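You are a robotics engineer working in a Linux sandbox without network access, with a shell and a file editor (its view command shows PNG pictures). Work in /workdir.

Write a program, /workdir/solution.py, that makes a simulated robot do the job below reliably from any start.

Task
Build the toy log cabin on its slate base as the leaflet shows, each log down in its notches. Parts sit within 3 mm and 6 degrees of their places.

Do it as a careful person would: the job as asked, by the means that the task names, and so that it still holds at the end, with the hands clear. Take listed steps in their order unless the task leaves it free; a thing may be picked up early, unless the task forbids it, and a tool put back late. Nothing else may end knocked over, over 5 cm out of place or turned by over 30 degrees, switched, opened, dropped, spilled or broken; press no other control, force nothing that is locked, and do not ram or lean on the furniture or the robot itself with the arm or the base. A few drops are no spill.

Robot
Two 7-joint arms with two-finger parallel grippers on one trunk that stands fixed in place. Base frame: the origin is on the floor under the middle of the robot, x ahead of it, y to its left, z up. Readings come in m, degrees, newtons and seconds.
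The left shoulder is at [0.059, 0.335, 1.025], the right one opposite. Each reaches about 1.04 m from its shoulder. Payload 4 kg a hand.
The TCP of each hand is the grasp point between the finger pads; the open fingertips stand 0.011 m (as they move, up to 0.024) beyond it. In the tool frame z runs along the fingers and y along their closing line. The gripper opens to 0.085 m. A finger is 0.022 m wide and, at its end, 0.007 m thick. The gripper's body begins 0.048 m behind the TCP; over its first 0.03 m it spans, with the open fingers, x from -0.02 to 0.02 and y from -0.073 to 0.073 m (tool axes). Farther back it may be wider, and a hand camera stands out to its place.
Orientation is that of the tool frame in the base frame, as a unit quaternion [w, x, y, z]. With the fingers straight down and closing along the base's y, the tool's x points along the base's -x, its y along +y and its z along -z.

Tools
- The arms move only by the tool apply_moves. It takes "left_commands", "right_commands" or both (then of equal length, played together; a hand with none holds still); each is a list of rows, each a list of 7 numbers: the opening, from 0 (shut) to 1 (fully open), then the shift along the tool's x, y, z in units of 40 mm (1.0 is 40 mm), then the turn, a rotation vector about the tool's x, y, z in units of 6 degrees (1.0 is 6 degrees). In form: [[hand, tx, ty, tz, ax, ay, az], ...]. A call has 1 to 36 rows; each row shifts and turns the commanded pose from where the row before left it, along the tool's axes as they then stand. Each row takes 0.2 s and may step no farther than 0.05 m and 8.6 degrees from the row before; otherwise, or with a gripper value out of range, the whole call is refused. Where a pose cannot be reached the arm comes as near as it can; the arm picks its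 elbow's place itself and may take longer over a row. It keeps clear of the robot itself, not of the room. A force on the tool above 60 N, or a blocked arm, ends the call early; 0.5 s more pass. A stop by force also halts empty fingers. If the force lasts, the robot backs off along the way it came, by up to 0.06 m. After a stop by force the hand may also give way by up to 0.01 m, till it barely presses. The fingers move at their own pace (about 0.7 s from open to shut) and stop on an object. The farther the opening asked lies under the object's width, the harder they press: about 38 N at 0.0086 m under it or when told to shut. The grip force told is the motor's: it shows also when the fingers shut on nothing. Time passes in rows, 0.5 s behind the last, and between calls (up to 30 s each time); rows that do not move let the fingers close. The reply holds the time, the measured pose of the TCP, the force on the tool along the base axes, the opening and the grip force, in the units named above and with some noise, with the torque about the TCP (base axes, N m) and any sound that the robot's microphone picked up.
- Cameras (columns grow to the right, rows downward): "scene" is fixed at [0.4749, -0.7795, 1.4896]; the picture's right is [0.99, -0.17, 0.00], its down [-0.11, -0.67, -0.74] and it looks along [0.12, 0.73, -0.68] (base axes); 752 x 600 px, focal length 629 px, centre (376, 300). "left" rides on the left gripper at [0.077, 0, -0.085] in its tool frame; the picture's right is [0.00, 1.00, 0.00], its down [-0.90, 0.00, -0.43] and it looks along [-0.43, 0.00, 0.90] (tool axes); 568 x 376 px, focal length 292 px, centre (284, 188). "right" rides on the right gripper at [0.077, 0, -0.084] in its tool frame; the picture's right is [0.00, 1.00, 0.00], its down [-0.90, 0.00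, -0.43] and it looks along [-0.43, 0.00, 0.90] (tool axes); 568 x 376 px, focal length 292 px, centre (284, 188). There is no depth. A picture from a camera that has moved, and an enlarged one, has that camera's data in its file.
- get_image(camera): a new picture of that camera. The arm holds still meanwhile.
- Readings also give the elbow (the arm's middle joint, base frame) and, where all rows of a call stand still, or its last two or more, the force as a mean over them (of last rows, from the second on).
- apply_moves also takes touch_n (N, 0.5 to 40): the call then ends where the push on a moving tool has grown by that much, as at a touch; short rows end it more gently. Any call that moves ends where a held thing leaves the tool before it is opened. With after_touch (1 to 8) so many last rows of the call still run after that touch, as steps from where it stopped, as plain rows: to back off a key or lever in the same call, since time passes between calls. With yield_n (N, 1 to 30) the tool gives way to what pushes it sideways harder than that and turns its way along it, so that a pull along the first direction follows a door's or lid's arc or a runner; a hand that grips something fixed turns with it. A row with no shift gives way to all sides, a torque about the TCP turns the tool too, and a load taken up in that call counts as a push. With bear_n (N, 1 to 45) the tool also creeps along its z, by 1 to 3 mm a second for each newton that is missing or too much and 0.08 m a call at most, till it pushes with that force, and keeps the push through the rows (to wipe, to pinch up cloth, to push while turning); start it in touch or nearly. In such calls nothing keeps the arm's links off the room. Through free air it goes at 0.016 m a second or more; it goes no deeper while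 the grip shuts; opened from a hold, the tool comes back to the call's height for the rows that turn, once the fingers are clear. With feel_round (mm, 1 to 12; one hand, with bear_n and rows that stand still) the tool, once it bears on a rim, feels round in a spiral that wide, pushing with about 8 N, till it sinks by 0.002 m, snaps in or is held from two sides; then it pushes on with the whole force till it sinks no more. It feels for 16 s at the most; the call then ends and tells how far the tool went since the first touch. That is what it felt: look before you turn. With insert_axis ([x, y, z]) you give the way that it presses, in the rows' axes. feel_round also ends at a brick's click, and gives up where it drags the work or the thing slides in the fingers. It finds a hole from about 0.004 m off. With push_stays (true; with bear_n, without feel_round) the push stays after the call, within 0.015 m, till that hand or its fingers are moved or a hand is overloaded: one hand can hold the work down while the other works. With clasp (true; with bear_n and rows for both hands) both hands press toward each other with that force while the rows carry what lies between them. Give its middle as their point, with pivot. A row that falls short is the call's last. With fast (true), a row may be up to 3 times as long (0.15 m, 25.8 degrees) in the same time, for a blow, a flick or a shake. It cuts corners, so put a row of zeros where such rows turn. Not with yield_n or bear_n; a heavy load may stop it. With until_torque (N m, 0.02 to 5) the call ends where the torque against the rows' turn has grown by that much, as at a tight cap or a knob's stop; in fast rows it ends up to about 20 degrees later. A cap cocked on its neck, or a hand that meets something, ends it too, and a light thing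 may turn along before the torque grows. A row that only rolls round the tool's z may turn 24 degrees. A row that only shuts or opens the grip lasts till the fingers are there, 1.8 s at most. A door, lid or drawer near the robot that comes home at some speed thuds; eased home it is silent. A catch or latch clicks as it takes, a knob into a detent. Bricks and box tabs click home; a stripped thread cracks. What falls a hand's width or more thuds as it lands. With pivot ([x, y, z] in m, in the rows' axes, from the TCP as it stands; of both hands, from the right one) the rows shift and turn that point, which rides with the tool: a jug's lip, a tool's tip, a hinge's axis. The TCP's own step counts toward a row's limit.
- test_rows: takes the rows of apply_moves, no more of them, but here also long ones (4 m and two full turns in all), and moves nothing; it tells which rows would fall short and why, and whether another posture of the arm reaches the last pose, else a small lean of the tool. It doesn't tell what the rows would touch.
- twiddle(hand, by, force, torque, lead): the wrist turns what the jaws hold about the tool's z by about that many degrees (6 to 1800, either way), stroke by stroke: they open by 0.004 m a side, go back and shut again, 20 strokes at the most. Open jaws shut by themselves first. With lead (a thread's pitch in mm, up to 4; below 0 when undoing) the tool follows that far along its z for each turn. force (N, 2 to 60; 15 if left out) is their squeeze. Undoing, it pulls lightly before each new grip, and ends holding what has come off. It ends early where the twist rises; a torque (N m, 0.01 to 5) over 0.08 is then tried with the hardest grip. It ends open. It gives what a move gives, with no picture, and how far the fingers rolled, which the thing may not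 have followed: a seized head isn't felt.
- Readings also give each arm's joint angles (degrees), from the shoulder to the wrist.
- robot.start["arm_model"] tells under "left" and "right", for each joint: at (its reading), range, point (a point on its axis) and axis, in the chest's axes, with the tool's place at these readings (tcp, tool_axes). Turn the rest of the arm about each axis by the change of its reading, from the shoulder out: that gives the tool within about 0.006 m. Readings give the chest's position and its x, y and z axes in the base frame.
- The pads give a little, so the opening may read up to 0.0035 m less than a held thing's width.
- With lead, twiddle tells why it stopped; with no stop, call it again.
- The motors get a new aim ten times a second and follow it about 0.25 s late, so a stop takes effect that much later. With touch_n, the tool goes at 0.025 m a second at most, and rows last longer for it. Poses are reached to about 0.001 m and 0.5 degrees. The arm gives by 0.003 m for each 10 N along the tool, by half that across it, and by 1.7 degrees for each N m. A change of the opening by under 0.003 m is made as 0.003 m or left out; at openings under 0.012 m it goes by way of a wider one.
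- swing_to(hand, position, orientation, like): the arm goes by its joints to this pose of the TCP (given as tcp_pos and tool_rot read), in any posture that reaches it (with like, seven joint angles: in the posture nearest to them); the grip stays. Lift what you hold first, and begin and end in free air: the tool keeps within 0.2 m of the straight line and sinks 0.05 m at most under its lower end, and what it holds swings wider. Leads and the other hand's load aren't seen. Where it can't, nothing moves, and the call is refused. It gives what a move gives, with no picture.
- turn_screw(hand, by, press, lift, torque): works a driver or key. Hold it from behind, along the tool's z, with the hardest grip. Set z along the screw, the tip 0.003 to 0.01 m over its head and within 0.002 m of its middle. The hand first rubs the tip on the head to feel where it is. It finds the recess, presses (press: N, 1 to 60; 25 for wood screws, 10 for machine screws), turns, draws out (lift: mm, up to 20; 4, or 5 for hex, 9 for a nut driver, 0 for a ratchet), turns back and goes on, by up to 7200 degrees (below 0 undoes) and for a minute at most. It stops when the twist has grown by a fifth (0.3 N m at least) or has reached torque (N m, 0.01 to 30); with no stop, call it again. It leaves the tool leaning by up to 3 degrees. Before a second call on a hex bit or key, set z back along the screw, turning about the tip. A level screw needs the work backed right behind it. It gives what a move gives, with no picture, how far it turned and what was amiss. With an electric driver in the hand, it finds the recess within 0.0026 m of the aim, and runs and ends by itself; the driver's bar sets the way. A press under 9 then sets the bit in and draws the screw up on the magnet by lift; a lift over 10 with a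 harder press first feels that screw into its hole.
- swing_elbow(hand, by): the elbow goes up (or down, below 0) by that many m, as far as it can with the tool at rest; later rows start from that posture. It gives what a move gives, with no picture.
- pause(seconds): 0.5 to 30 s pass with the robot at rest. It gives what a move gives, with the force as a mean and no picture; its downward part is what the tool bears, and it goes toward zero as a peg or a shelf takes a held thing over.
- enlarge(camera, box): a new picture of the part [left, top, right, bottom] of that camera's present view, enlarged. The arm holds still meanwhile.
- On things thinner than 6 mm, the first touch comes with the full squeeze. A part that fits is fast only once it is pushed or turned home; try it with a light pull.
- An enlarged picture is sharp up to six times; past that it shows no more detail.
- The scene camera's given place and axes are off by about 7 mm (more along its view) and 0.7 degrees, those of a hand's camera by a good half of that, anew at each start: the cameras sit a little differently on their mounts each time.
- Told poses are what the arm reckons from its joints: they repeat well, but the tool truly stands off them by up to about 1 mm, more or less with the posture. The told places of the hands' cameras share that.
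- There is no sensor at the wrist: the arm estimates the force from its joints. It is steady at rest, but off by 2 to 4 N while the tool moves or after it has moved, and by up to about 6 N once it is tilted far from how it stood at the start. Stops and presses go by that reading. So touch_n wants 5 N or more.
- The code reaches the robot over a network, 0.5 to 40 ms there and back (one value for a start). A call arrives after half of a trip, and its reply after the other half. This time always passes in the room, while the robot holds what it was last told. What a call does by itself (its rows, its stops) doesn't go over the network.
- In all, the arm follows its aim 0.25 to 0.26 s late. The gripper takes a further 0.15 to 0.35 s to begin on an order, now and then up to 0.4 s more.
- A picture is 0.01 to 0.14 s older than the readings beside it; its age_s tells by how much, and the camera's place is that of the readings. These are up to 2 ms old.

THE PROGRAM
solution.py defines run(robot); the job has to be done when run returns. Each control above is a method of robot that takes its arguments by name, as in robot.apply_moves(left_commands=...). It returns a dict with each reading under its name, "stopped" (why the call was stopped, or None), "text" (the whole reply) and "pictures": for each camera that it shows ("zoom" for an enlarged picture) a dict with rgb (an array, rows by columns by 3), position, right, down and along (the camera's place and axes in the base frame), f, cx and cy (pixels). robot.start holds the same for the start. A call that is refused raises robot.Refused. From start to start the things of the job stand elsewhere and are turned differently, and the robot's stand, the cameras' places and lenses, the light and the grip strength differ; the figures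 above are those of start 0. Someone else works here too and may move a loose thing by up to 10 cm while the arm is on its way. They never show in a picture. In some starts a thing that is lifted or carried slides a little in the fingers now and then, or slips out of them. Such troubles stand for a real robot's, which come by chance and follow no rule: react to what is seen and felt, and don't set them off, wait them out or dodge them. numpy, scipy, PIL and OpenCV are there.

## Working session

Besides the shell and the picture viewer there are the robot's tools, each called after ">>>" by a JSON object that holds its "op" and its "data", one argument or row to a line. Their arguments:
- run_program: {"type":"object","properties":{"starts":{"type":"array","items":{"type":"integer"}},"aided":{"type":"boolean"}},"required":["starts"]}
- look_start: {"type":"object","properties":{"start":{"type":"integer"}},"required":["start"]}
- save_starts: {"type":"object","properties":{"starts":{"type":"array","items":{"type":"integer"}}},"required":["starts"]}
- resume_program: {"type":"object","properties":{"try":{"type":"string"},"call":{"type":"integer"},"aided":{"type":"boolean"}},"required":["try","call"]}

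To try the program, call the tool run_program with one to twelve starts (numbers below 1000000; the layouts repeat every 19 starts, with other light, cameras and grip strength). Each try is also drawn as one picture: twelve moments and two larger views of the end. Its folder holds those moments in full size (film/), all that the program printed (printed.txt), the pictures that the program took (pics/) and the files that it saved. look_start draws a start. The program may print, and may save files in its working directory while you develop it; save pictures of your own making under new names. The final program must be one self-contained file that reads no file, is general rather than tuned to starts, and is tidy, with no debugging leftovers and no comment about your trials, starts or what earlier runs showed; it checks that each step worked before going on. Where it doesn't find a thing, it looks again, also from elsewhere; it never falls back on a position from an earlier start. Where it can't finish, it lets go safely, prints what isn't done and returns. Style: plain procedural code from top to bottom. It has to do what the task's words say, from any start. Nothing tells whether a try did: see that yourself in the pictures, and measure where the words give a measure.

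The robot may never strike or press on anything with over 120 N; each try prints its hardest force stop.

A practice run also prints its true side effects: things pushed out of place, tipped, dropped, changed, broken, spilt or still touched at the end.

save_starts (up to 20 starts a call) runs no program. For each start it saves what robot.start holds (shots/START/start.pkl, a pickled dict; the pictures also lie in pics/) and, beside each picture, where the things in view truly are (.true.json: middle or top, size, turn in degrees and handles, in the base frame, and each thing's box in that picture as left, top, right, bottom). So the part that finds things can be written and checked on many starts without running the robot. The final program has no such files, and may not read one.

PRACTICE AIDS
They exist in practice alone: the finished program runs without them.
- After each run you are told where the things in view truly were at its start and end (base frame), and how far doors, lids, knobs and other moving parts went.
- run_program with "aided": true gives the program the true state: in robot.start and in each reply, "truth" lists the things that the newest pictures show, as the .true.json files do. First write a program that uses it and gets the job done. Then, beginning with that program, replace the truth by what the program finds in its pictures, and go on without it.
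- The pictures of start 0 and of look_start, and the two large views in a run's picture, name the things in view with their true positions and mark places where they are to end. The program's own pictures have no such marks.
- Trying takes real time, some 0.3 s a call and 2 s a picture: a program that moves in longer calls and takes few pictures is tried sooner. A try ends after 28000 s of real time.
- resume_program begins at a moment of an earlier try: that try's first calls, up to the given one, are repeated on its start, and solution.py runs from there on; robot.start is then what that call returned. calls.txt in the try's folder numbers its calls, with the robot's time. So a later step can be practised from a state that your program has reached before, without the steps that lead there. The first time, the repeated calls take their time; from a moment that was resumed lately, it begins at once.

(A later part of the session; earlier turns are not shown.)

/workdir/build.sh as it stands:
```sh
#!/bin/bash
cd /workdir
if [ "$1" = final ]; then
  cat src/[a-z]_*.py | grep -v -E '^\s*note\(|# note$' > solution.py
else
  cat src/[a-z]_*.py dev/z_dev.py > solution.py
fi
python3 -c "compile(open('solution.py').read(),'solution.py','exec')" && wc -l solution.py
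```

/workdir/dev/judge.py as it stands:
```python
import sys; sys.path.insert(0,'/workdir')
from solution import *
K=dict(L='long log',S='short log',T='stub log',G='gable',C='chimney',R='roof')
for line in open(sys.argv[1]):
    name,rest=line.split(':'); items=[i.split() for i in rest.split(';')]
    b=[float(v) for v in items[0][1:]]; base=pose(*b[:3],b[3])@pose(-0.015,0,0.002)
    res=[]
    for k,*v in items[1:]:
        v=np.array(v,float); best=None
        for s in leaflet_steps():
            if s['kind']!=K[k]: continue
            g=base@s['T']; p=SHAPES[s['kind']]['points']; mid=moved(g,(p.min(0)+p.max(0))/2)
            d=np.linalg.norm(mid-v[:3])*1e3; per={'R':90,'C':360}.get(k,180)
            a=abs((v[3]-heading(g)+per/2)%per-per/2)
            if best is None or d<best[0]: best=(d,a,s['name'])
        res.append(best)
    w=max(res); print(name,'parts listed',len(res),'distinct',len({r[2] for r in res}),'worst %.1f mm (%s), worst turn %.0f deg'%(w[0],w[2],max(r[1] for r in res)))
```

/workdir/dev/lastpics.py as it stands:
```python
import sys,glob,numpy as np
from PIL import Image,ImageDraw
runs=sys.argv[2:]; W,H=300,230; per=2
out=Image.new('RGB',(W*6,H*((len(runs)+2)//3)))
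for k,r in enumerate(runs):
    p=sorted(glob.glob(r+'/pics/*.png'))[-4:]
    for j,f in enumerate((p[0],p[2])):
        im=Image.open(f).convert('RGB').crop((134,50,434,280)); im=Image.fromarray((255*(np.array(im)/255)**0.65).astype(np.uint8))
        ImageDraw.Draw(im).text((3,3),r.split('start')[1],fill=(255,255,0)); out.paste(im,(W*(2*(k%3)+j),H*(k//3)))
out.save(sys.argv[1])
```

View /workdir/dev/m.png

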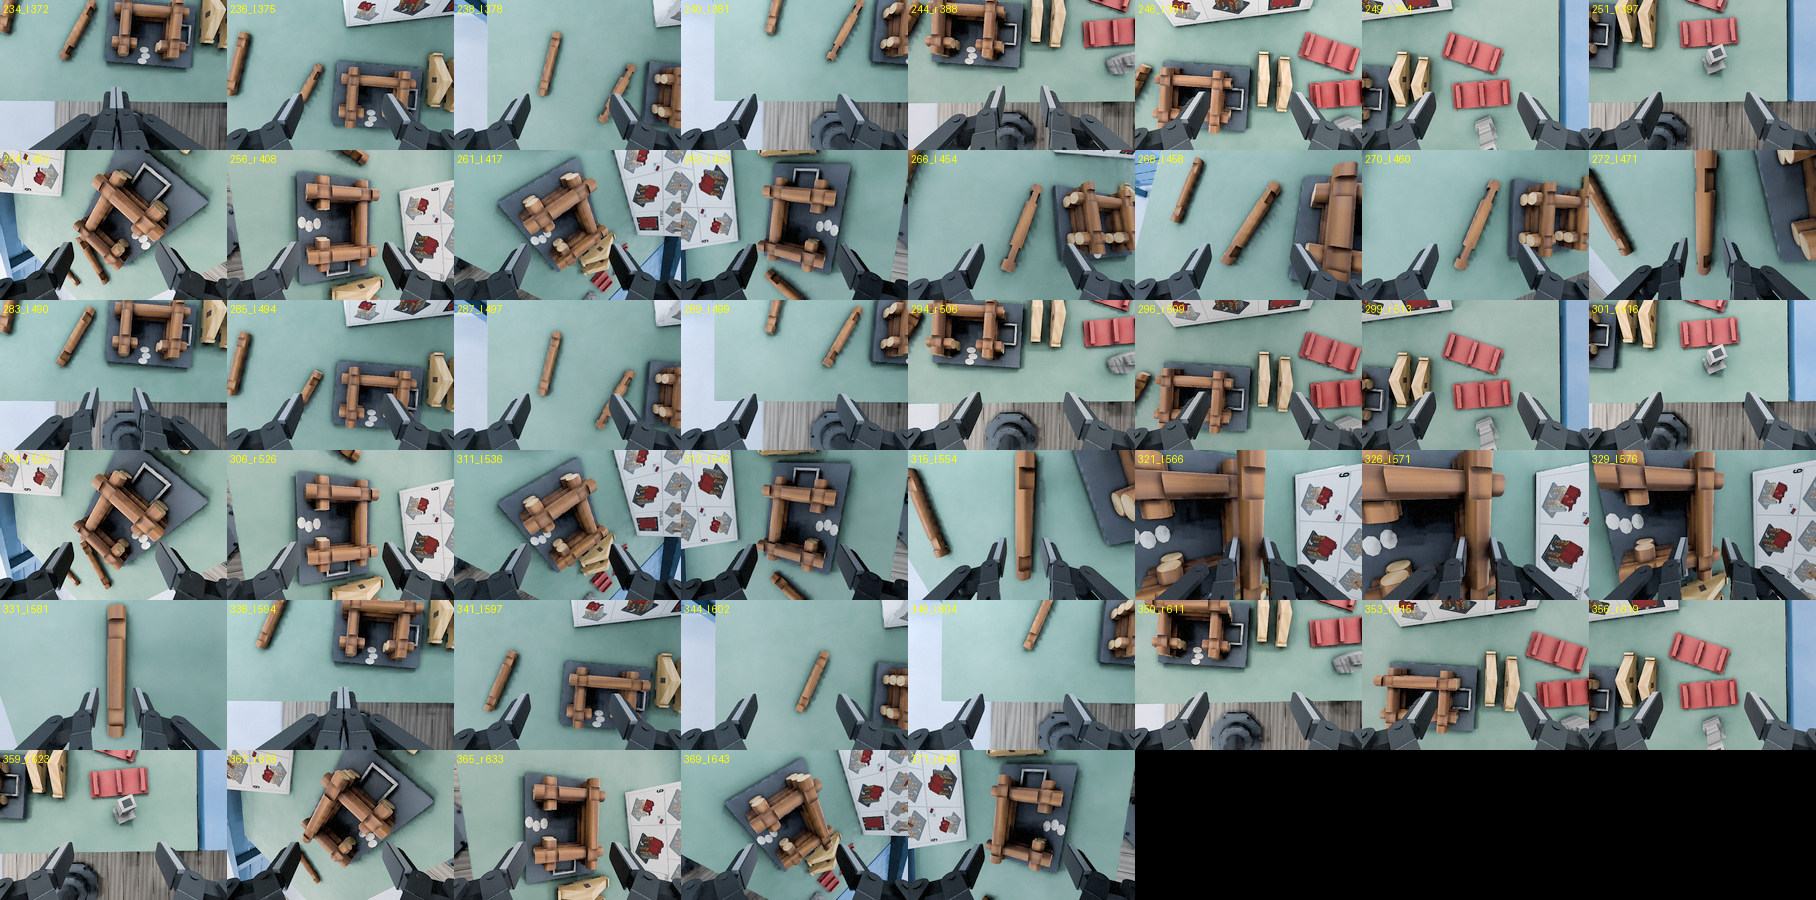

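```bash
cd /workdir; rm -rf src_v28; cp -r src src_v28; ./build.sh final; grep -n -i -E "\bnote|truth|pickle|open\(|debug" solution.py; python3 - <<'E'
import ast,re
src=open('/workdir/solution.py').read(); t=ast.parse(src)
names=[n.name for n in t.body if isinstance(n,ast.FunctionDef)]+[x.id for n in t.body if isinstance(n,ast.Assign) for tg in n.targets for x in ast.walk(tg) if isinstance(x,ast.Name)]
print('unused:',[n for n in names if len(re.findall(r'\b'+n+r'\b',src))<2])
E
tail -52 solution.py; md5sum solution.py
```

```text
1608 solution.py
unused: ['run']

# ---------------------------------------------------------------- the whole job

def build(job):
    """Fills the places in order. Whenever a step fails, everything is looked over again."""
    setbacks = 0
    for _ in range(45):
        slot = next((slot for slot in job['slots'] if not slot['part']), None)
        if slot is None:
            check_cabin(job, views_of_cabin(job))
            if all(slot['part'] for slot in job['slots']):
                return
            continue
        plan = next_move(job, slot)
        if plan and carry_out(job, plan, 0.8 if setbacks < 2 else 0.95):
            setbacks = 0
            continue
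        setbacks += 1 if plan else 3
        if setbacks > 7 or job['knocks'] >= MOST_KNOCKS:
            return
        survey(job)
        if job['fallen'] and missing(job):
            print('A part has fallen and cannot be found. It may lie on the cabin, where the hand would sweep it along.')
            return
        job['fallen'] = False


def finish(job):
    """Puts down what is still held, and draws both hands back from the table."""
    hand = job['working']
    if hand['load'] and holding(job, hand):
        lay_aside(job, hand)
    travel(job, hand, parking(hand))
    for hand in job['hands']:
        reach_for(job, hand, [shifted(parking(hand), [-0.14, 0, 0])])


def run(robot):
    job = {'robot': robot, 'reply': robot.start, 'slots': leaflet_steps(), 'cabin': [], 'loose': [], 'leaflet': [],
           'floor': 0.0, 'free out to': 9.0, 'knocks': 0, 'fallen': False}
    job['hands'] = [make_hand(job, name) for name in ('left', 'right')]
    job['working'] = job['hands'][1]
    try:
        for hand in job['hands']:
            swing_home(job, hand)
        if first_survey(job):
            build(job)
    except robot.Refused as refusal:
        print('The robot refused a move:', refusal)
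    finish(job)
    left = [slot['name'] for slot in job['slots'] if not slot['part']]
    print('Not built in: ' + ', '.join(left) if left else 'The cabin is built, and all parts were seen in their places.')
3bf1e527b8be3e68a50489fbcfaecdc9  solution.py
```

>>> {"op": "run_program", "data": {
  "starts": [107,108,109,110,111,112,113,114,115,116,117,118],
  "aided": false
}}

```text
start 107: the program ran to its end; ended at 628 s after 353 calls; force stops 0; side effects: none; picture: runs/045_start107/film.png
truly, at the start (base frame, m): slate base middle [0.758, 0.036, 0.754], turned -106.0 degrees; long log middle [0.765, 0.401, 0.752], turned -5.0 degrees; stub log middle [0.545, 0.175, 0.752], turned -111.0 degrees; stub log middle [0.563, 0.076, 0.752], turned -105.0 degrees; short log middle [0.568, 0.341, 0.752], turned -91.0 degrees; short log middle [0.615, 0.347, 0.752], turned -89.0 degrees; long log middle [0.765, 0.348, 0.752], turned 2.0 degrees; stub log middle [0.547, -0.013, 0.752], turned -71.0 degrees; stub log middle [0.54, -0.113, 0.752], turned -91.0 degrees; short log middle [0.542, -0.263, 0.752], turned -85.0 degrees; short log middle [0.614, -0.304, 0.752], turned -85.0 degrees; long log middle [0.751, 0.271, 0.752], turned 0.0 degrees; long log middle [0.749, 0.221, 0.752], turned 3.0 degrees; gable middle [0.735, -0.174, 0.768], turned -2.0 degrees; gable middle [0.773, -0.236, 0.768], turned -1.0 degrees; chimney middle [0.608, -0.439, 0.811], turned -9.0 degrees
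truly, at the end (base frame, m): slate base middle [0.758, 0.036, 0.754], turned -106.0 degrees; long log middle [0.805, 0.038, 0.816], turned -106.0 degrees; short log middle [0.779, 0.113, 0.804], turned -16.0 degrees; short log middle [0.779, 0.113, 0.78], turned -16.0 degrees; long log middle [0.719, 0.062, 0.816], turned 74.0 degrees; stub log middle [0.701, -0.001, 0.768], turned -106.0 degrees; stub log middle [0.701, 0.0, 0.792], turned -106.0 degrees; short log middle [0.745, -0.012, 0.804], turned -16.0 degrees; short log middle [0.744, -0.013, 0.78], turned -16.0 degrees; long log middle [0.805, 0.038, 0.792], turned 74.0 degrees; long log middle [0.805, 0.038, 0.768], turned 74.0 degrees; gable middle [0.779, 0.113, 0.844], turned -16.0 degrees; gable middle [0.744, -0.012, 0.844], turned -16.0 degrees; chimney middle [0.735, -0.048, 0.827], turned -106.0 degrees; roof panel middle [0.724, 0.061, 0.86], turned -106.0 degrees; roof panel middle [0.8, 0.039, 0.861], turned -106.0 degrees
The cabin is built, and all parts were seen in their places.

start 108: the program ran to its end; ended at 863 s after 461 calls; force stops 0; side effects: none; picture: runs/045_start108/film.png
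truly, at the start (base frame, m): slate base middle [0.701, 0.048, 0.754], turned -94.0 degrees; long log middle [0.853, 0.428, 0.752], turned 4.0 degrees; stub log middle [0.54, 0.161, 0.752], turned -82.0 degrees; stub log middle [0.532, 0.072, 0.752], turned -95.0 degrees; short log middle [0.546, 0.326, 0.752], turned -101.0 degrees; short log middle [0.616, 0.358, 0.752], turned -94.0 degrees; long log middle [0.79, 0.34, 0.752], turned -2.0 degrees; stub log middle [0.567, -0.018, 0.752], turned -94.0 degrees; stub log middle [0.56, -0.167, 0.752], turned -90.0 degrees; short log middle [0.53, -0.31, 0.752], turned -88.0 degrees; short log middle [0.62, -0.253, 0.752], turned -85.0 degrees; long log middle [0.762, 0.279, 0.752], turned 4.0 degrees; long log middle [0.777, 0.22, 0.752], turned -2.0 degrees; gable middle [0.776, -0.151, 0.768], turned 3.0 degrees; gable middle [0.775, -0.229, 0.768], turned 6.0 degrees; chimney middle [0.603, -0.417, 0.811], turned -34.0 degrees
truly, at the end (base frame, m): slate base middle [0.701, 0.048, 0.754], turned -94.0 degrees; long log middle [0.657, 0.067, 0.816], turned -94.0 degrees; short log middle [0.707, 0.128, 0.78], turned 176.0 degrees; short log middle [0.707, 0.128, 0.804], turned 176.0 degrees; long log middle [0.747, 0.06, 0.816], turned -94.0 degrees; stub log middle [0.653, 0.001, 0.768], turned -93.0 degrees; stub log middle [0.653, 0.001, 0.792], turned -94.0 degrees; short log middle [0.698, -0.002, 0.804], turned -4.0 degrees; short log middle [0.698, -0.002, 0.78], turned -4.0 degrees; long log middle [0.747, 0.06, 0.792], turned -94.0 degrees; long log middle [0.747, 0.061, 0.768], turned -94.0 degrees; gable middle [0.706, 0.128, 0.844], turned -4.0 degrees; gable middle [0.696, -0.001, 0.844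], turned -4.0 degrees; chimney middle [0.696, -0.039, 0.827], turned -94.0 degrees; roof panel middle [0.661, 0.065, 0.86], turned -94.0 degrees; roof panel middle [0.74, 0.06, 0.861], turned -94.0 degrees
A stub log slipped out of the hand.
A roof was set down to be taken anew.
A roof slipped out of the hand.
The cabin is built, and all parts were seen in their places.

start 109: the program ran to its end; ended at 579 s after 318 calls; force stops 0; side effects: none; picture: runs/045_start109/film.png
truly, at the start (base frame, m): slate base middle [0.703, 0.057, 0.754], turned -89.0 degrees; long log middle [0.808, 0.428, 0.752], turned -17.0 degrees; stub log middle [0.538, 0.2, 0.752], turned -91.0 degrees; stub log middle [0.532, 0.103, 0.752], turned -98.0 degrees; short log middle [0.534, 0.365, 0.752], turned -85.0 degrees; short log middle [0.589, 0.32, 0.752], turned -88.0 degrees; long log middle [0.779, 0.35, 0.752], turned -4.0 degrees; stub log middle [0.557, 0.001, 0.752], turned -102.0 degrees; stub log middle [0.573, -0.085, 0.752], turned -98.0 degrees; short log middle [0.537, -0.259, 0.752], turned -81.0 degrees; short log middle [0.617, -0.287, 0.752], turned -72.0 degrees; long log middle [0.749, 0.286, 0.752], turned -9.0 degrees; long log middle [0.765, 0.224, 0.752], turned -1.0 degrees; gable middle [0.702, -0.131, 0.768], turned 17.0 degrees; gable middle [0.761, -0.204, 0.768], turned -5.0 degrees; chimney middle [0.532, -0.419, 0.811], turned 4.0 degrees
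truly, at the end (base frame, m): slate base middle [0.703, 0.057, 0.754], turned -89.0 degrees; long log middle [0.659, 0.071, 0.816], turned -89.0 degrees; short log middle [0.703, 0.136, 0.804], turned 0.0 degrees; short log middle [0.703, 0.137, 0.78], turned 1.0 degrees; long log middle [0.748, 0.072, 0.816], turned -89.0 degrees; short log middle [0.704, 0.007, 0.804], turned 0.0 degrees; short log middle [0.705, 0.007, 0.78], turned 0.0 degrees; long log middle [0.749, 0.072, 0.792], turned -90.0 degrees; long log middle [0.748, 0.072, 0.768], turned -89.0 degrees; gable middle [0.704, 0.007, 0.844], turned 0.0 degrees; gable middle [0.702, 0.136, 0.844], turned 0.0 degrees; chimney middle [0.705, -0.031, 0.827], turned -90.0 degrees; roof panel middle [0.664, 0.071, 0.861], turned -89.0 degrees; roof panel middle [0.743, 0.072, 0.861], turned -89.0 degrees
The cabin is built, and all parts were seen in their places.

start 110: the program ran to its end; ended at 658 s after 344 calls; force stops 0; side effects: none; picture: runs/045_start110/film.png
truly, at the start (base frame, m): slate base middle [0.757, 0.009, 0.754], turned -88.0 degrees; long log middle [0.766, 0.423, 0.752], turned -6.0 degrees; stub log middle [0.539, 0.159, 0.752], turned -95.0 degrees; stub log middle [0.605, 0.11, 0.752], turned -91.0 degrees; short log middle [0.562, 0.376, 0.752], turned -86.0 degrees; short log middle [0.627, 0.316, 0.752], turned -89.0 degrees; long log middle [0.768, 0.356, 0.752], turned 9.0 degrees; stub log middle [0.61, 0.0, 0.752], turned -115.0 degrees; stub log middle [0.574, -0.095, 0.752], turned -104.0 degrees; short log middle [0.547, -0.25, 0.752], turned -90.0 degrees; short log middle [0.607, -0.281, 0.752], turned -80.0 degrees; long log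 middle [0.781, 0.283, 0.752], turned 4.0 degrees; long log middle [0.732, 0.197, 0.752], turned -8.0 degrees; gable middle [0.749, -0.157, 0.768], turned 1.0 degrees; gable middle [0.784, -0.229, 0.768], turned 1.0 degrees; chimney middle [0.592, -0.434, 0.811], turned 33.0 degrees
truly, at the end (base frame, m): slate base middle [0.757, 0.009, 0.754], turned -88.0 degrees; long log middle [0.712, 0.023, 0.816], turned -88.0 degrees; stub log middle [0.71, 0.088, 0.792], turned -88.0 degrees; stub log middle [0.71, 0.088, 0.768], turned -88.0 degrees; short log middle [0.755, 0.089, 0.804], turned 2.0 degrees; short log middle [0.755, 0.09, 0.78], turned -178.0 degrees; stub log middle [0.714, -0.042, 0.768], turned -89.0 degrees; stub log middle [0.714, -0.042, 0.792], turned -88.0 degrees; short log middle [0.76, -0.04, 0.804], turned -178.0 degrees; short log middle [0.76, -0.04, 0.78], turned 2.0 degrees; long log middle [0.803, 0.026, 0.792], turned -88.0 degrees; gable middle [0.755, 0.089, 0.844], turned 2.0 degrees; gable middle [0.759, -0.041, 0.844], turned 2.0 degrees; chimney middle [0.76, -0.079, 0.827], turned -89.0 degrees; roof panel middle [0.718, 0.023, 0.861], turned -88.0 degrees; roof panel middle [0.797, 0.025, 0.861], turned -88.0 degrees
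A gable slipped out of the hand.
The cabin is built, and all parts were seen in their places.

start 111: the program ran to its end; ended at 625 s after 354 calls; force stops 0; side effects: none; picture: runs/045_start111/film.png
truly, at the start (base frame, m): slate base middle [0.703, 0.009, 0.754], turned -95.0 degrees; long log middle [0.836, 0.446, 0.752], turned 19.0 degrees; stub log middle [0.589, 0.2, 0.752], turned -65.0 degrees; stub log middle [0.562, 0.097, 0.752], turned -97.0 degrees; short log middle [0.533, 0.329, 0.752], turned -91.0 degrees; short log middle [0.6, 0.357, 0.752], turned -102.0 degrees; long log middle [0.747, 0.342, 0.752], turned 0.0 degrees; stub log middle [0.529, -0.009, 0.752], turned -77.0 degrees; stub log middle [0.548, -0.14, 0.752], turned -86.0 degrees; short log middle [0.556, -0.311, 0.752], turned -98.0 degrees; short log middle [0.622, -0.283, 0.752], turned -90.0 degrees; long log middle [0.753, 0.288, 0.752], turned -1.0 degrees; long log middle [0.73, 0.207, 0.752], turned 7.0 degrees; gable middle [0.75, -0.163, 0.768], turned 0.0 degrees; gable middle [0.751, -0.218, 0.768], turned -4.0 degrees; chimney middle [0.59, -0.445, 0.811], turned -17.0 degrees
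truly, at the end (base frame, m): slate base middle [0.703, 0.009, 0.754], turned -95.0 degrees; long log middle [0.66, 0.028, 0.816], turned -95.0 degrees; stub log middle [0.665, 0.092, 0.792], turned -95.0 degrees; stub log middle [0.664, 0.092, 0.768], turned -95.0 degrees; short log middle [0.71, 0.088, 0.804], turned -6.0 degrees; short log middle [0.709, 0.087, 0.78], turned 175.0 degrees; long log middle [0.749, 0.019, 0.816], turned -95.0 degrees; stub log middle [0.654, -0.037, 0.768], turned -95.0 degrees; stub log middle [0.654, -0.038, 0.792], turned -95.0 degrees; short log middle [0.699, -0.041, 0.804], turned 175.0 degrees; short log middle [0.699, -0.041, 0.78], turned -5.0 degrees; long log middle [0.749, 0.019, 0.792], turned -95.0 degrees; long log middle [0.749, 0.019, 0.768], turned -95.0 degrees; gable middle [0.709, 0.089, 0.844], turned -6.0 degrees; gable middle [0.699, -0.04, 0.844], turned -5.0 degrees; chimney middle [0.696, -0.079, 0.827], turned -95.0 degrees
The cabin is built, and all parts were seen in their places.

start 112: the program ran to its end; ended at 640 s after 342 calls; force stops 0; side effects: none; picture: runs/045_start112/film.png
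truly, at the start (base frame, m): slate base middle [0.732, 0.035, 0.754], turned -78.0 degrees; long log middle [0.713, 0.461, 0.752], turned 14.0 degrees; stub log middle [0.548, 0.176, 0.752], turned -108.0 degrees; stub log middle [0.574, 0.089, 0.752], turned -98.0 degrees; short log middle [0.537, 0.336, 0.752], turned -89.0 degrees; short log middle [0.618, 0.323, 0.752], turned -94.0 degrees; long log middle [0.756, 0.344, 0.752], turned 5.0 degrees; stub log middle [0.568, -0.019, 0.752], turned -102.0 degrees; stub log middle [0.555, -0.106, 0.752], turned -84.0 degrees; short log middle [0.54, -0.256, 0.752], turned -82.0 degrees; short log middle [0.619, -0.236, 0.752], turned -88.0 degrees; long log middle [0.767, 0.275, 0.752], turned 2.0 degrees; long log middle [0.753, 0.221, 0.752], turned -4.0 degrees; gable middle [0.762, -0.165, 0.768], turned -7.0 degrees; gable middle [0.733, -0.23, 0.768], turned 2.0 degrees; chimney middle [0.534, -0.401, 0.811], turned -1.0 degrees
truly, at the end (base frame, m): slate base middle [0.732, 0.035, 0.754], turned -78.0 degrees; long log middle [0.773, 0.059, 0.792], turned -78.0 degrees; short log middle [0.716, 0.113, 0.804], turned -168.0 degrees; short log middle [0.716, 0.113, 0.78], turned -168.0 degrees; long log middle [0.685, 0.04, 0.816], turned -78.0 degrees; stub log middle [0.698, -0.023, 0.768], turned -79.0 degrees; short log middle [0.742, -0.015, 0.78], turned -168.0 degrees; short log middle [0.743, -0.015, 0.804], turned -168.0 degrees; long log middle [0.774, 0.058, 0.816], turned -78.0 degrees; gable middle [0.716, 0.113, 0.844], turned 12.0 degrees; gable middle [0.742, -0.014, 0.844], turned 12.0 degrees; chimney middle [0.751, -0.051, 0.827], turned -79.0 degrees; roof panel middle [0.69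, 0.042, 0.86], turned -78.0 degrees; roof panel middle [0.768, 0.057, 0.861], turned -78.0 degrees
A long log is not where it was seen.
The cabin is built, and all parts were seen in their places.

start 113: the program ran to its end; ended at 594 s after 320 calls; force stops 0; side effects: none; picture: runs/045_start113/film.png
truly, at the start (base frame, m): slate base middle [0.718, 0.055, 0.754], turned -91.0 degrees; long log middle [0.763, 0.447, 0.752], turned 26.0 degrees; stub log middle [0.577, 0.184, 0.752], turned -103.0 degrees; stub log middle [0.54, 0.093, 0.752], turned -106.0 degrees; short log middle [0.546, 0.338, 0.752], turned -85.0 degrees; short log middle [0.627, 0.321, 0.752], turned -87.0 degrees; long log middle [0.792, 0.359, 0.752], turned 0.0 degrees; stub log middle [0.562, -0.007, 0.752], turned -62.0 degrees; stub log middle [0.641, -0.147, 0.752], turned -99.0 degrees; short log middle [0.532, -0.272, 0.752], turned -86.0 degrees; short log middle [0.619, -0.286, 0.752], turned -84.0 degrees; long log middle [0.827, 0.294, 0.752], turned -4.0 degrees; long log middle [0.778, 0.235, 0.752], turned 2.0 degrees; gable middle [0.778, -0.137, 0.768], turned -6.0 degrees; gable middle [0.741, -0.221, 0.768], turned -6.0 degrees; chimney middle [0.612, -0.428, 0.811], turned -28.0 degrees
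truly, at the end (base frame, m): slate base middle [0.718, 0.055, 0.754], turned -91.0 degrees; long log middle [0.673, 0.071, 0.816], turned -90.0 degrees; stub log middle [0.674, 0.136, 0.768], turned -90.0 degrees; stub log middle [0.674, 0.136, 0.792], turned -91.0 degrees; short log middle [0.719, 0.136, 0.804], turned -1.0 degrees; short log middle [0.718, 0.135, 0.78], turned -1.0 degrees; long log middle [0.764, 0.07, 0.816], turned -91.0 degrees; stub log middle [0.673, 0.005, 0.792], turned -91.0 degrees; stub log middle [0.672, 0.006, 0.768], turned -91.0 degrees; short log middle [0.718, 0.006, 0.804], turned -1.0 degrees; short log middle [0.717, 0.005, 0.78], turned -1.0 degrees; long log middle [0.763, 0.07, 0.792], turned -90.0 degrees; long log middle [0.763, 0.069, 0.768], turned -90.0 degrees; gable middle [0.719, 0.136, 0.844], turned -1.0 degrees; gable middle [0.717, 0.005, 0.844], turned -1.0 degrees; chimney middle [0.718, -0.033, 0.827], turned -91.0 degrees
The cabin is built, and all parts were seen in their places.

start 114: the program ran to its end; ended at 637 s after 348 calls; force stops 0; side effects: none; picture: runs/045_start114/film.png
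truly, at the start (base frame, m): slate base middle [0.71, 0.047, 0.754], turned -100.0 degrees; long log middle [0.753, 0.459, 0.752], turned 21.0 degrees; stub log middle [0.558, 0.169, 0.752], turned -99.0 degrees; stub log middle [0.553, 0.07, 0.752], turned -111.0 degrees; short log middle [0.552, 0.309, 0.752], turned -94.0 degrees; short log middle [0.611, 0.337, 0.752], turned -85.0 degrees; long log middle [0.745, 0.377, 0.752], turned -1.0 degrees; stub log middle [0.56, -0.013, 0.752], turned -95.0 degrees; stub log middle [0.537, -0.129, 0.752], turned -80.0 degrees; short log middle [0.543, -0.257, 0.752], turned -100.0 degrees; short log middle [0.612, -0.251, 0.752], turned -91.0 degrees; long log middle [0.77, 0.277, 0.752], turned 4.0 degrees; long log middle [0.765, 0.224, 0.752], turned -1.0 degrees; gable middle [0.741, -0.161, 0.768], turned 5.0 degrees; gable middle [0.789, -0.211, 0.768], turned -1.0 degrees; chimney middle [0.601, -0.396, 0.811], turned -11.0 degrees
truly, at the end (base frame, m): slate base middle [0.71, 0.047, 0.754], turned -100.0 degrees; long log middle [0.669, 0.07, 0.816], turned 79.0 degrees; stub log middle [0.657, 0.006, 0.768], turned -101.0 degrees; short log middle [0.725, 0.126, 0.804], turned -10.0 degrees; short log middle [0.725, 0.126, 0.78], turned -11.0 degrees; long log middle [0.757, 0.054, 0.816], turned -101.0 degrees; stub log middle [0.657, 0.007, 0.792], turned -100.0 degrees; short log middle [0.7, -0.002, 0.804], turned 170.0 degrees; short log middle [0.701, -0.002, 0.78], turned -11.0 degrees; long log middle [0.757, 0.054, 0.792], turned -101.0 degrees; long log middle [0.757, 0.054, 0.768], turned -101.0 degrees; gable middle [0.724, 0.126, 0.844], turned -11.0 degrees; gable middle [0.701,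 -0.002, 0.844], turned -11.0 degrees; chimney middle [0.695, -0.039, 0.827], turned -101.0 degrees; roof panel middle [0.673, 0.069, 0.861], turned -100.0 degrees; roof panel middle [0.751, 0.055, 0.861], turned -100.0 degrees
A long log is not where it was seen.
The cabin is built, and all parts were seen in their places.

start 115: the program ran to its end; ended at 598 s after 326 calls; force stops 0; side effects: none; picture: runs/045_start115/film.png
truly, at the start (base frame, m): slate base middle [0.718, 0.01, 0.754], turned -99.0 degrees; long log middle [0.775, 0.437, 0.752], turned -19.0 degrees; stub log middle [0.554, 0.183, 0.752], turned -94.0 degrees; stub log middle [0.561, 0.077, 0.752], turned -110.0 degrees; short log middle [0.541, 0.363, 0.752], turned -95.0 degrees; short log middle [0.607, 0.339, 0.752], turned -87.0 degrees; long log middle [0.838, 0.351, 0.752], turned -1.0 degrees; stub log middle [0.54, -0.02, 0.752], turned -86.0 degrees; stub log middle [0.529, -0.151, 0.752], turned -97.0 degrees; short log middle [0.536, -0.307, 0.752], turned -89.0 degrees; short log middle [0.599, -0.246, 0.752], turned -90.0 degrees; long log middle [0.75, 0.298, 0.752], turned -5.0 degrees; long log middle [0.754, 0.246, 0.752], turned 0.0 degrees; gable middle [0.737, -0.171, 0.768], turned -5.0 degrees; gable middle [0.727, -0.232, 0.768], turned 0.0 degrees; chimney middle [0.612, -0.394, 0.811], turned -17.0 degrees
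truly, at the end (base frame, m): slate base middle [0.718, 0.01, 0.754], turned -99.0 degrees; long log middle [0.766, 0.018, 0.816], turned -99.0 degrees; stub log middle [0.687, 0.095, 0.792], turned -99.0 degrees; stub log middle [0.686, 0.095, 0.768], turned -99.0 degrees; short log middle [0.731, 0.088, 0.804], turned -9.0 degrees; short log middle [0.731, 0.089, 0.78], turned -9.0 degrees; long log middle [0.677, 0.032, 0.816], turned -99.0 degrees; stub log middle [0.667, -0.033, 0.768], turned -99.0 degrees; stub log middle [0.667, -0.033, 0.792], turned -99.0 degrees; short log middle [0.71, -0.04, 0.804], turned -9.0 degrees; short log middle [0.711, -0.039, 0.78], turned -9.0 degrees; long log middle [0.765, 0.017, 0.792], turned -99.0 degrees; gable middle [0.731, 0.089, 0.844], turned -9.0 degrees; gable middle [0.711, -0.04, 0.844], turned -10.0 degrees; chimney middle [0.705, -0.077, 0.827], turned -99.0 degrees; roof panel middle [0.682, 0.031, 0.861], turned -99.0 degrees
The cabin is built, and all parts were seen in their places.

start 116: the program ran to its end; ended at 944 s after 474 calls; force stops 0; side effects: none; picture: runs/045_start116/film.png
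truly, at the start (base frame, m): slate base middle [0.709, 0.046, 0.754], turned -96.0 degrees; long log middle [0.812, 0.434, 0.752], turned 0.0 degrees; stub log middle [0.539, 0.178, 0.752], turned -83.0 degrees; stub log middle [0.533, 0.081, 0.752], turned -94.0 degrees; short log middle [0.557, 0.318, 0.752], turned -88.0 degrees; short log middle [0.61, 0.308, 0.752], turned -93.0 degrees; long log middle [0.79, 0.353, 0.752], turned 12.0 degrees; stub log middle [0.552, -0.001, 0.752], turned -81.0 degrees; stub log middle [0.545, -0.093, 0.752], turned -82.0 degrees; short log middle [0.529, -0.254, 0.752], turned -86.0 degrees; short log middle [0.614, -0.253, 0.752], turned -96.0 degrees; long log middle [0.756, 0.276, 0.752], turned 4.0 degrees; long log middle [0.759, 0.22, 0.752], turned -1.0 degrees; gable middle [0.791, -0.13, 0.768], turned -6.0 degrees; gable middle [0.769, -0.227, 0.768], turned 3.0 degrees; chimney middle [0.564, -0.446, 0.811], turned 9.0 degrees
truly, at the end (base frame, m): slate base middle [0.709, 0.046, 0.754], turned -96.0 degrees; long log middle [0.666, 0.065, 0.816], turned -96.0 degrees; short log middle [0.718, 0.125, 0.804], turned -6.0 degrees; short log middle [0.719, 0.125, 0.78], turned -6.0 degrees; long log middle [0.755, 0.056, 0.816], turned -96.0 degrees; stub log middle [0.66, 0.001, 0.792], turned -97.0 degrees; stub log middle [0.66, 0.001, 0.768], turned -97.0 degrees; short log middle [0.704, -0.004, 0.804], turned -6.0 degrees; short log middle [0.704, -0.004, 0.78], turned 173.0 degrees; long log middle [0.756, 0.056, 0.792], turned -96.0 degrees; long log middle [0.756, 0.056, 0.768], turned -96.0 degrees; gable middle [0.718, 0.126, 0.844], turned -6.0 degrees; gable middle [0.704, -0.004, 0.844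], turned -6.0 degrees; chimney middle [0.7, -0.041, 0.827], turned -97.0 degrees; roof panel middle [0.672, 0.065, 0.861], turned -97.0 degrees; roof panel middle [0.75, 0.057, 0.861], turned -96.0 degrees
A short log slipped out of the hand.
A chimney slipped out of the hand.
A chimney was set down to be taken anew.
The cabin is built, and all parts were seen in their places.

start 117: the program ran to its end; ended at 611 s after 338 calls; force stops 0; side effects: none; picture: runs/045_start117/film.png
truly, at the start (base frame, m): slate base middle [0.704, 0.043, 0.754], turned -84.0 degrees; long log middle [0.746, 0.441, 0.752], turned 11.0 degrees; stub log middle [0.592, 0.239, 0.752], turned -109.0 degrees; stub log middle [0.548, 0.066, 0.752], turned -84.0 degrees; short log middle [0.522, 0.322, 0.752], turned -92.0 degrees; short log middle [0.595, 0.375, 0.752], turned -89.0 degrees; long log middle [0.827, 0.351, 0.752], turned -4.0 degrees; stub log middle [0.534, -0.018, 0.752], turned -96.0 degrees; stub log middle [0.552, -0.104, 0.752], turned -86.0 degrees; short log middle [0.555, -0.308, 0.752], turned -79.0 degrees; short log middle [0.626, -0.259, 0.752], turned -86.0 degrees; long log middle [0.783, 0.282, 0.752], turned -3.0 degrees; long log middle [0.743, 0.217, 0.752], turned 0.0 degrees; gable middle [0.8, -0.145, 0.768], turned -2.0 degrees; gable middle [0.814, -0.212, 0.768], turned -13.0 degrees; chimney middle [0.606, -0.454, 0.811], turned 31.0 degrees
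truly, at the end (base frame, m): slate base middle [0.704, 0.043, 0.754], turned -84.0 degrees; long log middle [0.658, 0.053, 0.816], turned -84.0 degrees; short log middle [0.695, 0.122, 0.78], turned -174.0 degrees; short log middle [0.695, 0.123, 0.804], turned -173.0 degrees; long log middle [0.747, 0.063, 0.816], turned -84.0 degrees; short log middle [0.709, -0.006, 0.804], turned 6.0 degrees; long log middle [0.747, 0.063, 0.792], turned -84.0 degrees; long log middle [0.747, 0.063, 0.768], turned -84.0 degrees; gable middle [0.695, 0.122, 0.844], turned 6.0 degrees; gable middle [0.709, -0.006, 0.844], turned 6.0 degrees; chimney middle [0.714, -0.043, 0.827], turned -85.0 degrees; roof panel middle [0.663, 0.053, 0.861], turned -84.0 degrees; roof panel middle [0.742, 0.062, 0.861], turned -84.0 degrees
The cabin is built, and all parts were seen in their places.

start 118: the program ran to its end; ended at 606 s after 327 calls; force stops 0; side effects: none; picture: runs/045_start118/film.png
truly, at the start (base frame, m): slate base middle [0.703, 0.054, 0.754], turned -95.0 degrees; long log middle [0.849, 0.444, 0.752], turned 12.0 degrees; stub log middle [0.543, 0.164, 0.752], turned -79.0 degrees; stub log middle [0.537, 0.075, 0.752], turned -66.0 degrees; short log middle [0.528, 0.342, 0.752], turned -91.0 degrees; short log middle [0.589, 0.316, 0.752], turned -97.0 degrees; long log middle [0.743, 0.339, 0.752], turned 1.0 degrees; stub log middle [0.528, -0.038, 0.752], turned -81.0 degrees; stub log middle [0.557, -0.123, 0.752], turned -106.0 degrees; short log middle [0.564, -0.288, 0.752], turned -92.0 degrees; short log middle [0.615, -0.265, 0.752], turned -91.0 degrees; long log middle [0.774, 0.281, 0.752], turned 1.0 degrees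; long log middle [0.769, 0.228, 0.752], turned 2.0 degrees; gable middle [0.728, -0.155, 0.768], turned 1.0 degrees; gable middle [0.753, -0.226, 0.768], turned -2.0 degrees; chimney middle [0.595, -0.423, 0.811], turned -3.0 degrees
truly, at the end (base frame, m): slate base middle [0.703, 0.054, 0.754], turned -95.0 degrees; long log middle [0.66, 0.073, 0.816], turned -95.0 degrees; short log middle [0.71, 0.134, 0.804], turned -5.0 degrees; short log middle [0.71, 0.134, 0.78], turned 176.0 degrees; long log middle [0.75, 0.066, 0.816], turned -95.0 degrees; stub log middle [0.655, 0.009, 0.792], turned -96.0 degrees; stub log middle [0.654, 0.009, 0.768], turned -95.0 degrees; short log middle [0.7, 0.005, 0.804], turned -5.0 degrees; short log middle [0.7, 0.005, 0.78], turned -5.0 degrees; long log middle [0.75, 0.066, 0.792], turned -95.0 degrees; long log middle [0.749, 0.066, 0.768], turned -94.0 degrees; gable middle [0.711, 0.135, 0.844], turned -5.0 degrees; gable middle [0.699, 0.004, 0.844], turned -5.0 degrees; chimney middle [0.697, -0.033, 0.827], turned -95.0 degrees; roof panel middle [0.744, 0.067, 0.861], turned -95.0 degrees; roof panel middle [0.665, 0.073, 0.86], turned -95.0 degrees
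The cabin is built, and all parts were seen in their places.
```

```bash
cd /workdir; cat > dev/end045.txt <<'E'
107: B .758 .036 .754 -106; L .805 .038 .816 -106; S .779 .113 .804 -16; S .779 .113 .78 -16; L .719 .062 .816 74; T .701 -.001 .768 -106; T .701 0 .792 -106; S .745 -.012 .804 -16; S .744 -.013 .78 -16; L .805 .038 .792 74; L .805 .038 .768 74; G .779 .113 .844 -16; G .744 -.012 .844 -16; C .735 -.048 .827 -106; R .724 .061 .86 -106; R .8 .039 .861 -106
108: B .701 .048 .754 -94; L .657 .067 .816 -94; S .707 .128 .78 176; S .707 .128 .804 176; L .747 .06 .816 -94; T .653 .001 .768 -93; T .653 .001 .792 -94; S .698 -.002 .804 -4; S .698 -.002 .78 -4; L .747 .06 .792 -94; L .747 .061 .768 -94; G .706 .128 .844 -4; G .696 -.001 .844 -4; C .696 -.039 .827 -94; R .661 .065 .86 -94; R .74 .06 .861 -94
109: B .703 .057 .754 -89; L .659 .071 .816 -89; S .703 .136 .804 0; S .703 .137 .78 1; L .748 .072 .816 -89; S .704 .007 .804 0; S .705 .007 .78 0; L .749 .072 .792 -90; L .748 .072 .768 -89; G .704 .007 .844 0; G .702 .136 .844 0; C .705 -.031 .827 -90; R .664 .071 .861 -89; R .743 .072 .861 -89
110: B .757 .009 .754 -88; L .712 .023 .816 -88; T .71 .088 .792 -88; T .71 .088 .768 -88; S .755 .089 .804 2; S .755 .09 .78 -178; T .714 -.042 .768 -89; T .714 -.042 .792 -88; S .76 -.04 .804 -178; S .76 -.04 .78 2; L .803 .026 .792 -88; G .755 .089 .844 2; G .759 -.041 .844 2; C .76 -.079 .827 -89; R .718 .023 .861 -88; R .797 .025 .861 -88
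111: B .703 .009 .754 -95; L .66 .028 .816 -95; T .665 .092 .792 -95; T .664 .092 .768 -95; S .71 .088 .804 -6; S .709 .087 .78 175; L .749 .019 .816 -95; T .654 -.037 .768 -95; T .654 -.038 .792 -95; S .699 -.041 .804 175; S .699 -.041 .78 -5; L .749 .019 .792 -95; L .749 .019 .768 -95; G .709 .089 .844 -6; G .699 -.04 .844 -5; C .696 -.079 .827 -95
112: B .732 .035 .754 -78; L .773 .059 .792 -78; S .716 .113 .804 -168; S .716 .113 .78 -168; L .685 .04 .816 -78; T .698 -.023 .768 -79; S .742 -.015 .78 -168; S .743 -.015 .804 -168; L .774 .058 .816 -78; G .716 .113 .844 12; G .742 -.014 .844 12; C .751 -.051 .827 -79; R .69 .042 .86 -78; R .768 .057 .861 -78
113: B .718 .055 .754 -91; L .673 .071 .816 -90; T .674 .136 .768 -90; T .674 .136 .792 -91; S .719 .136 .804 -1; S .718 .135 .78 -1; L .764 .07 .816 -91; T .673 .005 .792 -91; T .672 .006 .768 -91; S .718 .006 .804 -1; S .717 .005 .78 -1; L .763 .07 .792 -90; L .763 .069 .768 -90; G .719 .136 .844 -1; G .717 .005 .844 -1; C .718 -.033 .827 -91
114: B .71 .047 .754 -100; L .669 .07 .816 79; T .657 .006 .768 -101; S .725 .126 .804 -10; S .725 .126 .78 -11; L .757 .054 .816 -101; T .657 .007 .792 -100; S .7 -.002 .804 170; S .701 -.002 .78 -11; L .757 .054 .792 -101; L .757 .054 .768 -101; G .724 .126 .844 -11; G .701 -.002 .844 -11; C .695 -.039 .827 -101; R .673 .069 .861 -100; R .751 .055 .861 -100
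115: B .718 .01 .754 -99; L .766 .018 .816 -99; T .687 .095 .792 -99; T .686 .095 .768 -99; S .731 .088 .804 -9; S .731 .089 .78 -9; L .677 .032 .816 -99; T .667 -.033 .768 -99; T .667 -.033 .792 -99; S .71 -.04 .804 -9; S .711 -.039 .78 -9; L .765 .017 .792 -99; G .731 .089 .844 -9; G .711 -.04 .844 -10; C .705 -.077 .827 -99; R .682 .031 .861 -99
116: B .709 .046 .754 -96; L .666 .065 .816 -96; S .718 .125 .804 -6; S .719 .125 .78 -6; L .755 .056 .816 -96; T .66 .001 .792 -97; T .66 .001 .768 -97; S .704 -.004 .804 -6; S .704 -.004 .78 173; L .756 .056 .792 -96; L .756 .056 .768 -96; G .718 .126 .844 -6; G .704 -.004 .844 -6; C .7 -.041 .827 -97; R .672 .065 .861 -97; R .75 .057 .861 -96
117: B .704 .043 .754 -84; L .658 .053 .816 -84; S .695 .122 .78 -174; S .695 .123 .804 -173; L .747 .063 .816 -84; S .709 -.006 .804 6; L .747 .063 .792 -84; L .747 .063 .768 -84; G .695 .122 .844 6; G .709 -.006 .844 6; C .714 -.043 .827 -85; R .663 .053 .861 -84; R .742 .062 .861 -84
118: B .703 .054 .754 -95; L .66 .073 .816 -95; S .71 .134 .804 -5; S .71 .134 .78 176; L .75 .066 .816 -95; T .655 .009 .792 -96; T .654 .009 .768 -95; S .7 .005 .804 -5; S .7 .005 .78 -5; L .75 .066 .792 -95; L .749 .066 .768 -94; G .711 .135 .844 -5; G .699 .004 .844 -5; C .697 -.033 .827 -95; R .744 .067 .861 -95; R .665 .073 .86 -95
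E
python3 dev/judge.py dev/end045.txt; python3 - <<'E'
import glob
from PIL import Image,ImageDraw
runs=sorted(glob.glob('/workdir/runs/045_*')); out=Image.new('RGB',(6*300,2*300))
for k,r in enumerate(runs):
    im=Image.open(sorted(glob.glob(r+'/film/*'))[-1]).convert('RGB').crop((240,90,440,290)).resize((300,300),Image.LANCZOS)
    ImageDraw.Draw(im).text((3,3),r[-3:],fill=(255,0,0)); out.paste(im,(300*(k%6),300*(k//6)))
out.save('/workdir/dev/m.png')
E
```

```text
107 parts listed 15 distinct 15 worst 1.3 mm (lower right stub log), worst turn 0 deg
108 parts listed 15 distinct 15 worst 2.1 mm (front roof), worst turn 1 deg
109 parts listed 13 distinct 13 worst 1.7 mm (upper left short log), worst turn 1 deg
110 parts listed 15 distinct 15 worst 1.6 mm (upper back long log), worst turn 1 deg
111 parts listed 15 distinct 15 worst 2.0 mm (lower left short log), worst turn 1 deg
112 parts listed 13 distinct 13 worst 1.5 mm (top back long log), worst turn 1 deg
113 parts listed 15 distinct 15 worst 1.6 mm (stone chimney), worst turn 1 deg
114 parts listed 15 distinct 15 worst 1.4 mm (upper right stub log), worst turn 1 deg
115 parts listed 15 distinct 15 worst 1.4 mm (upper right stub log), worst turn 1 deg
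116 parts listed 15 distinct 15 worst 1.7 mm (lower left short log), worst turn 1 deg
117 parts listed 12 distinct 12 worst 1.4 mm (stone chimney), worst turn 1 deg
118 parts listed 15 distinct 15 worst 1.7 mm (left gable), worst turn 1 deg
```

View /workdir/dev/m.png

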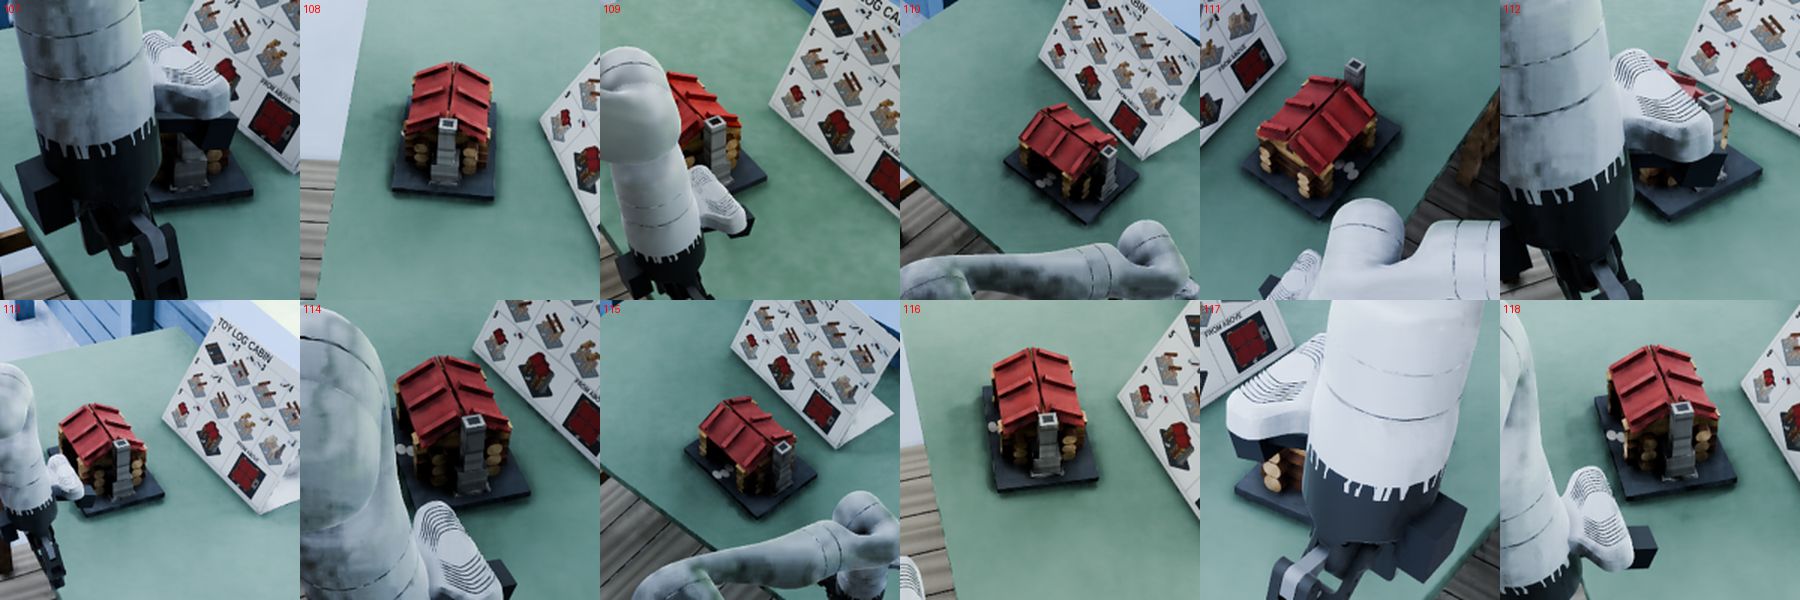

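```bash
cd /workdir; python3 dev/lastpics.py dev/m.png runs/045_start107 runs/045_start109 runs/045_start112 runs/045_start117 runs/045_start108 runs/045_start116; md5sum solution.py runs/045_start118/solution.py; rm -rf __pycache__; cat runs/045_*/printed.txt | sort | uniq -c
```

```text
3bf1e527b8be3e68a50489fbcfaecdc9  solution.py
3bf1e527b8be3e68a50489fbcfaecdc9  runs/045_start118/solution.py
      1 A chimney slipped out of the hand.
      1 A chimney was set down to be taken anew.
      1 A gable slipped out of the hand.
      2 A long log is not where it was seen.
      1 A roof slipped out of the hand.
      1 A roof was set down to be taken anew.
      1 A short log slipped out of the hand.
      1 A stub log slipped out of the hand.
     12 The cabin is built, and all parts were seen in their places.
```

View /workdir/dev/m.png

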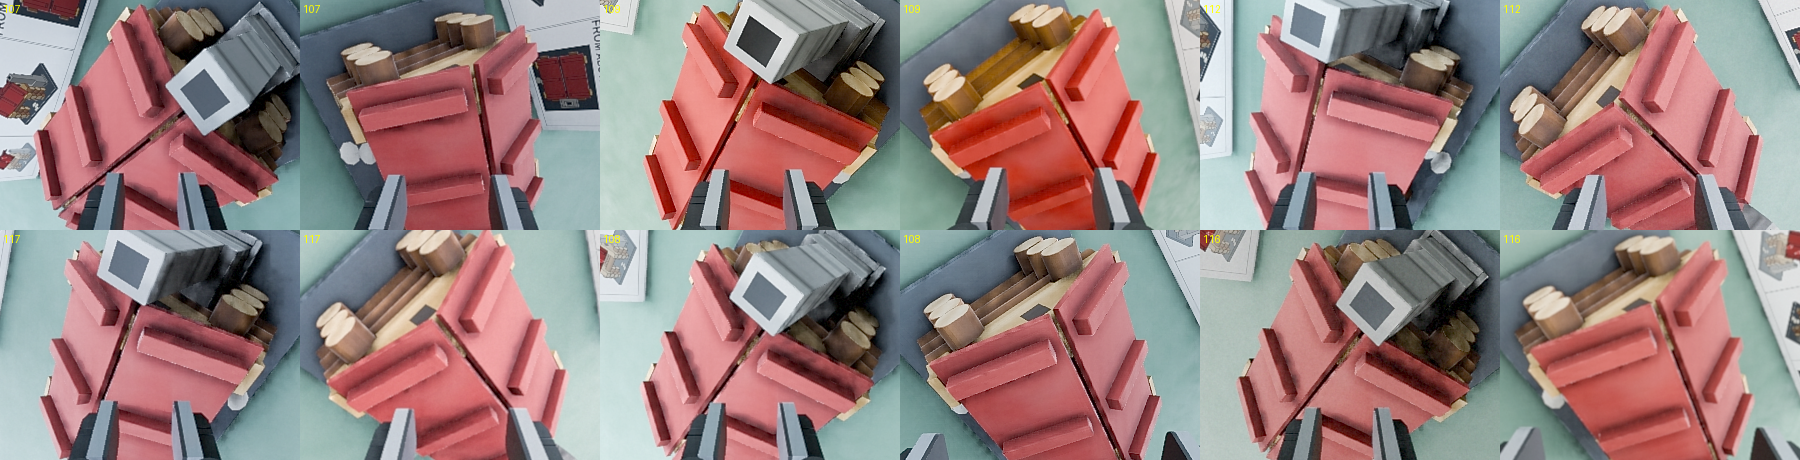

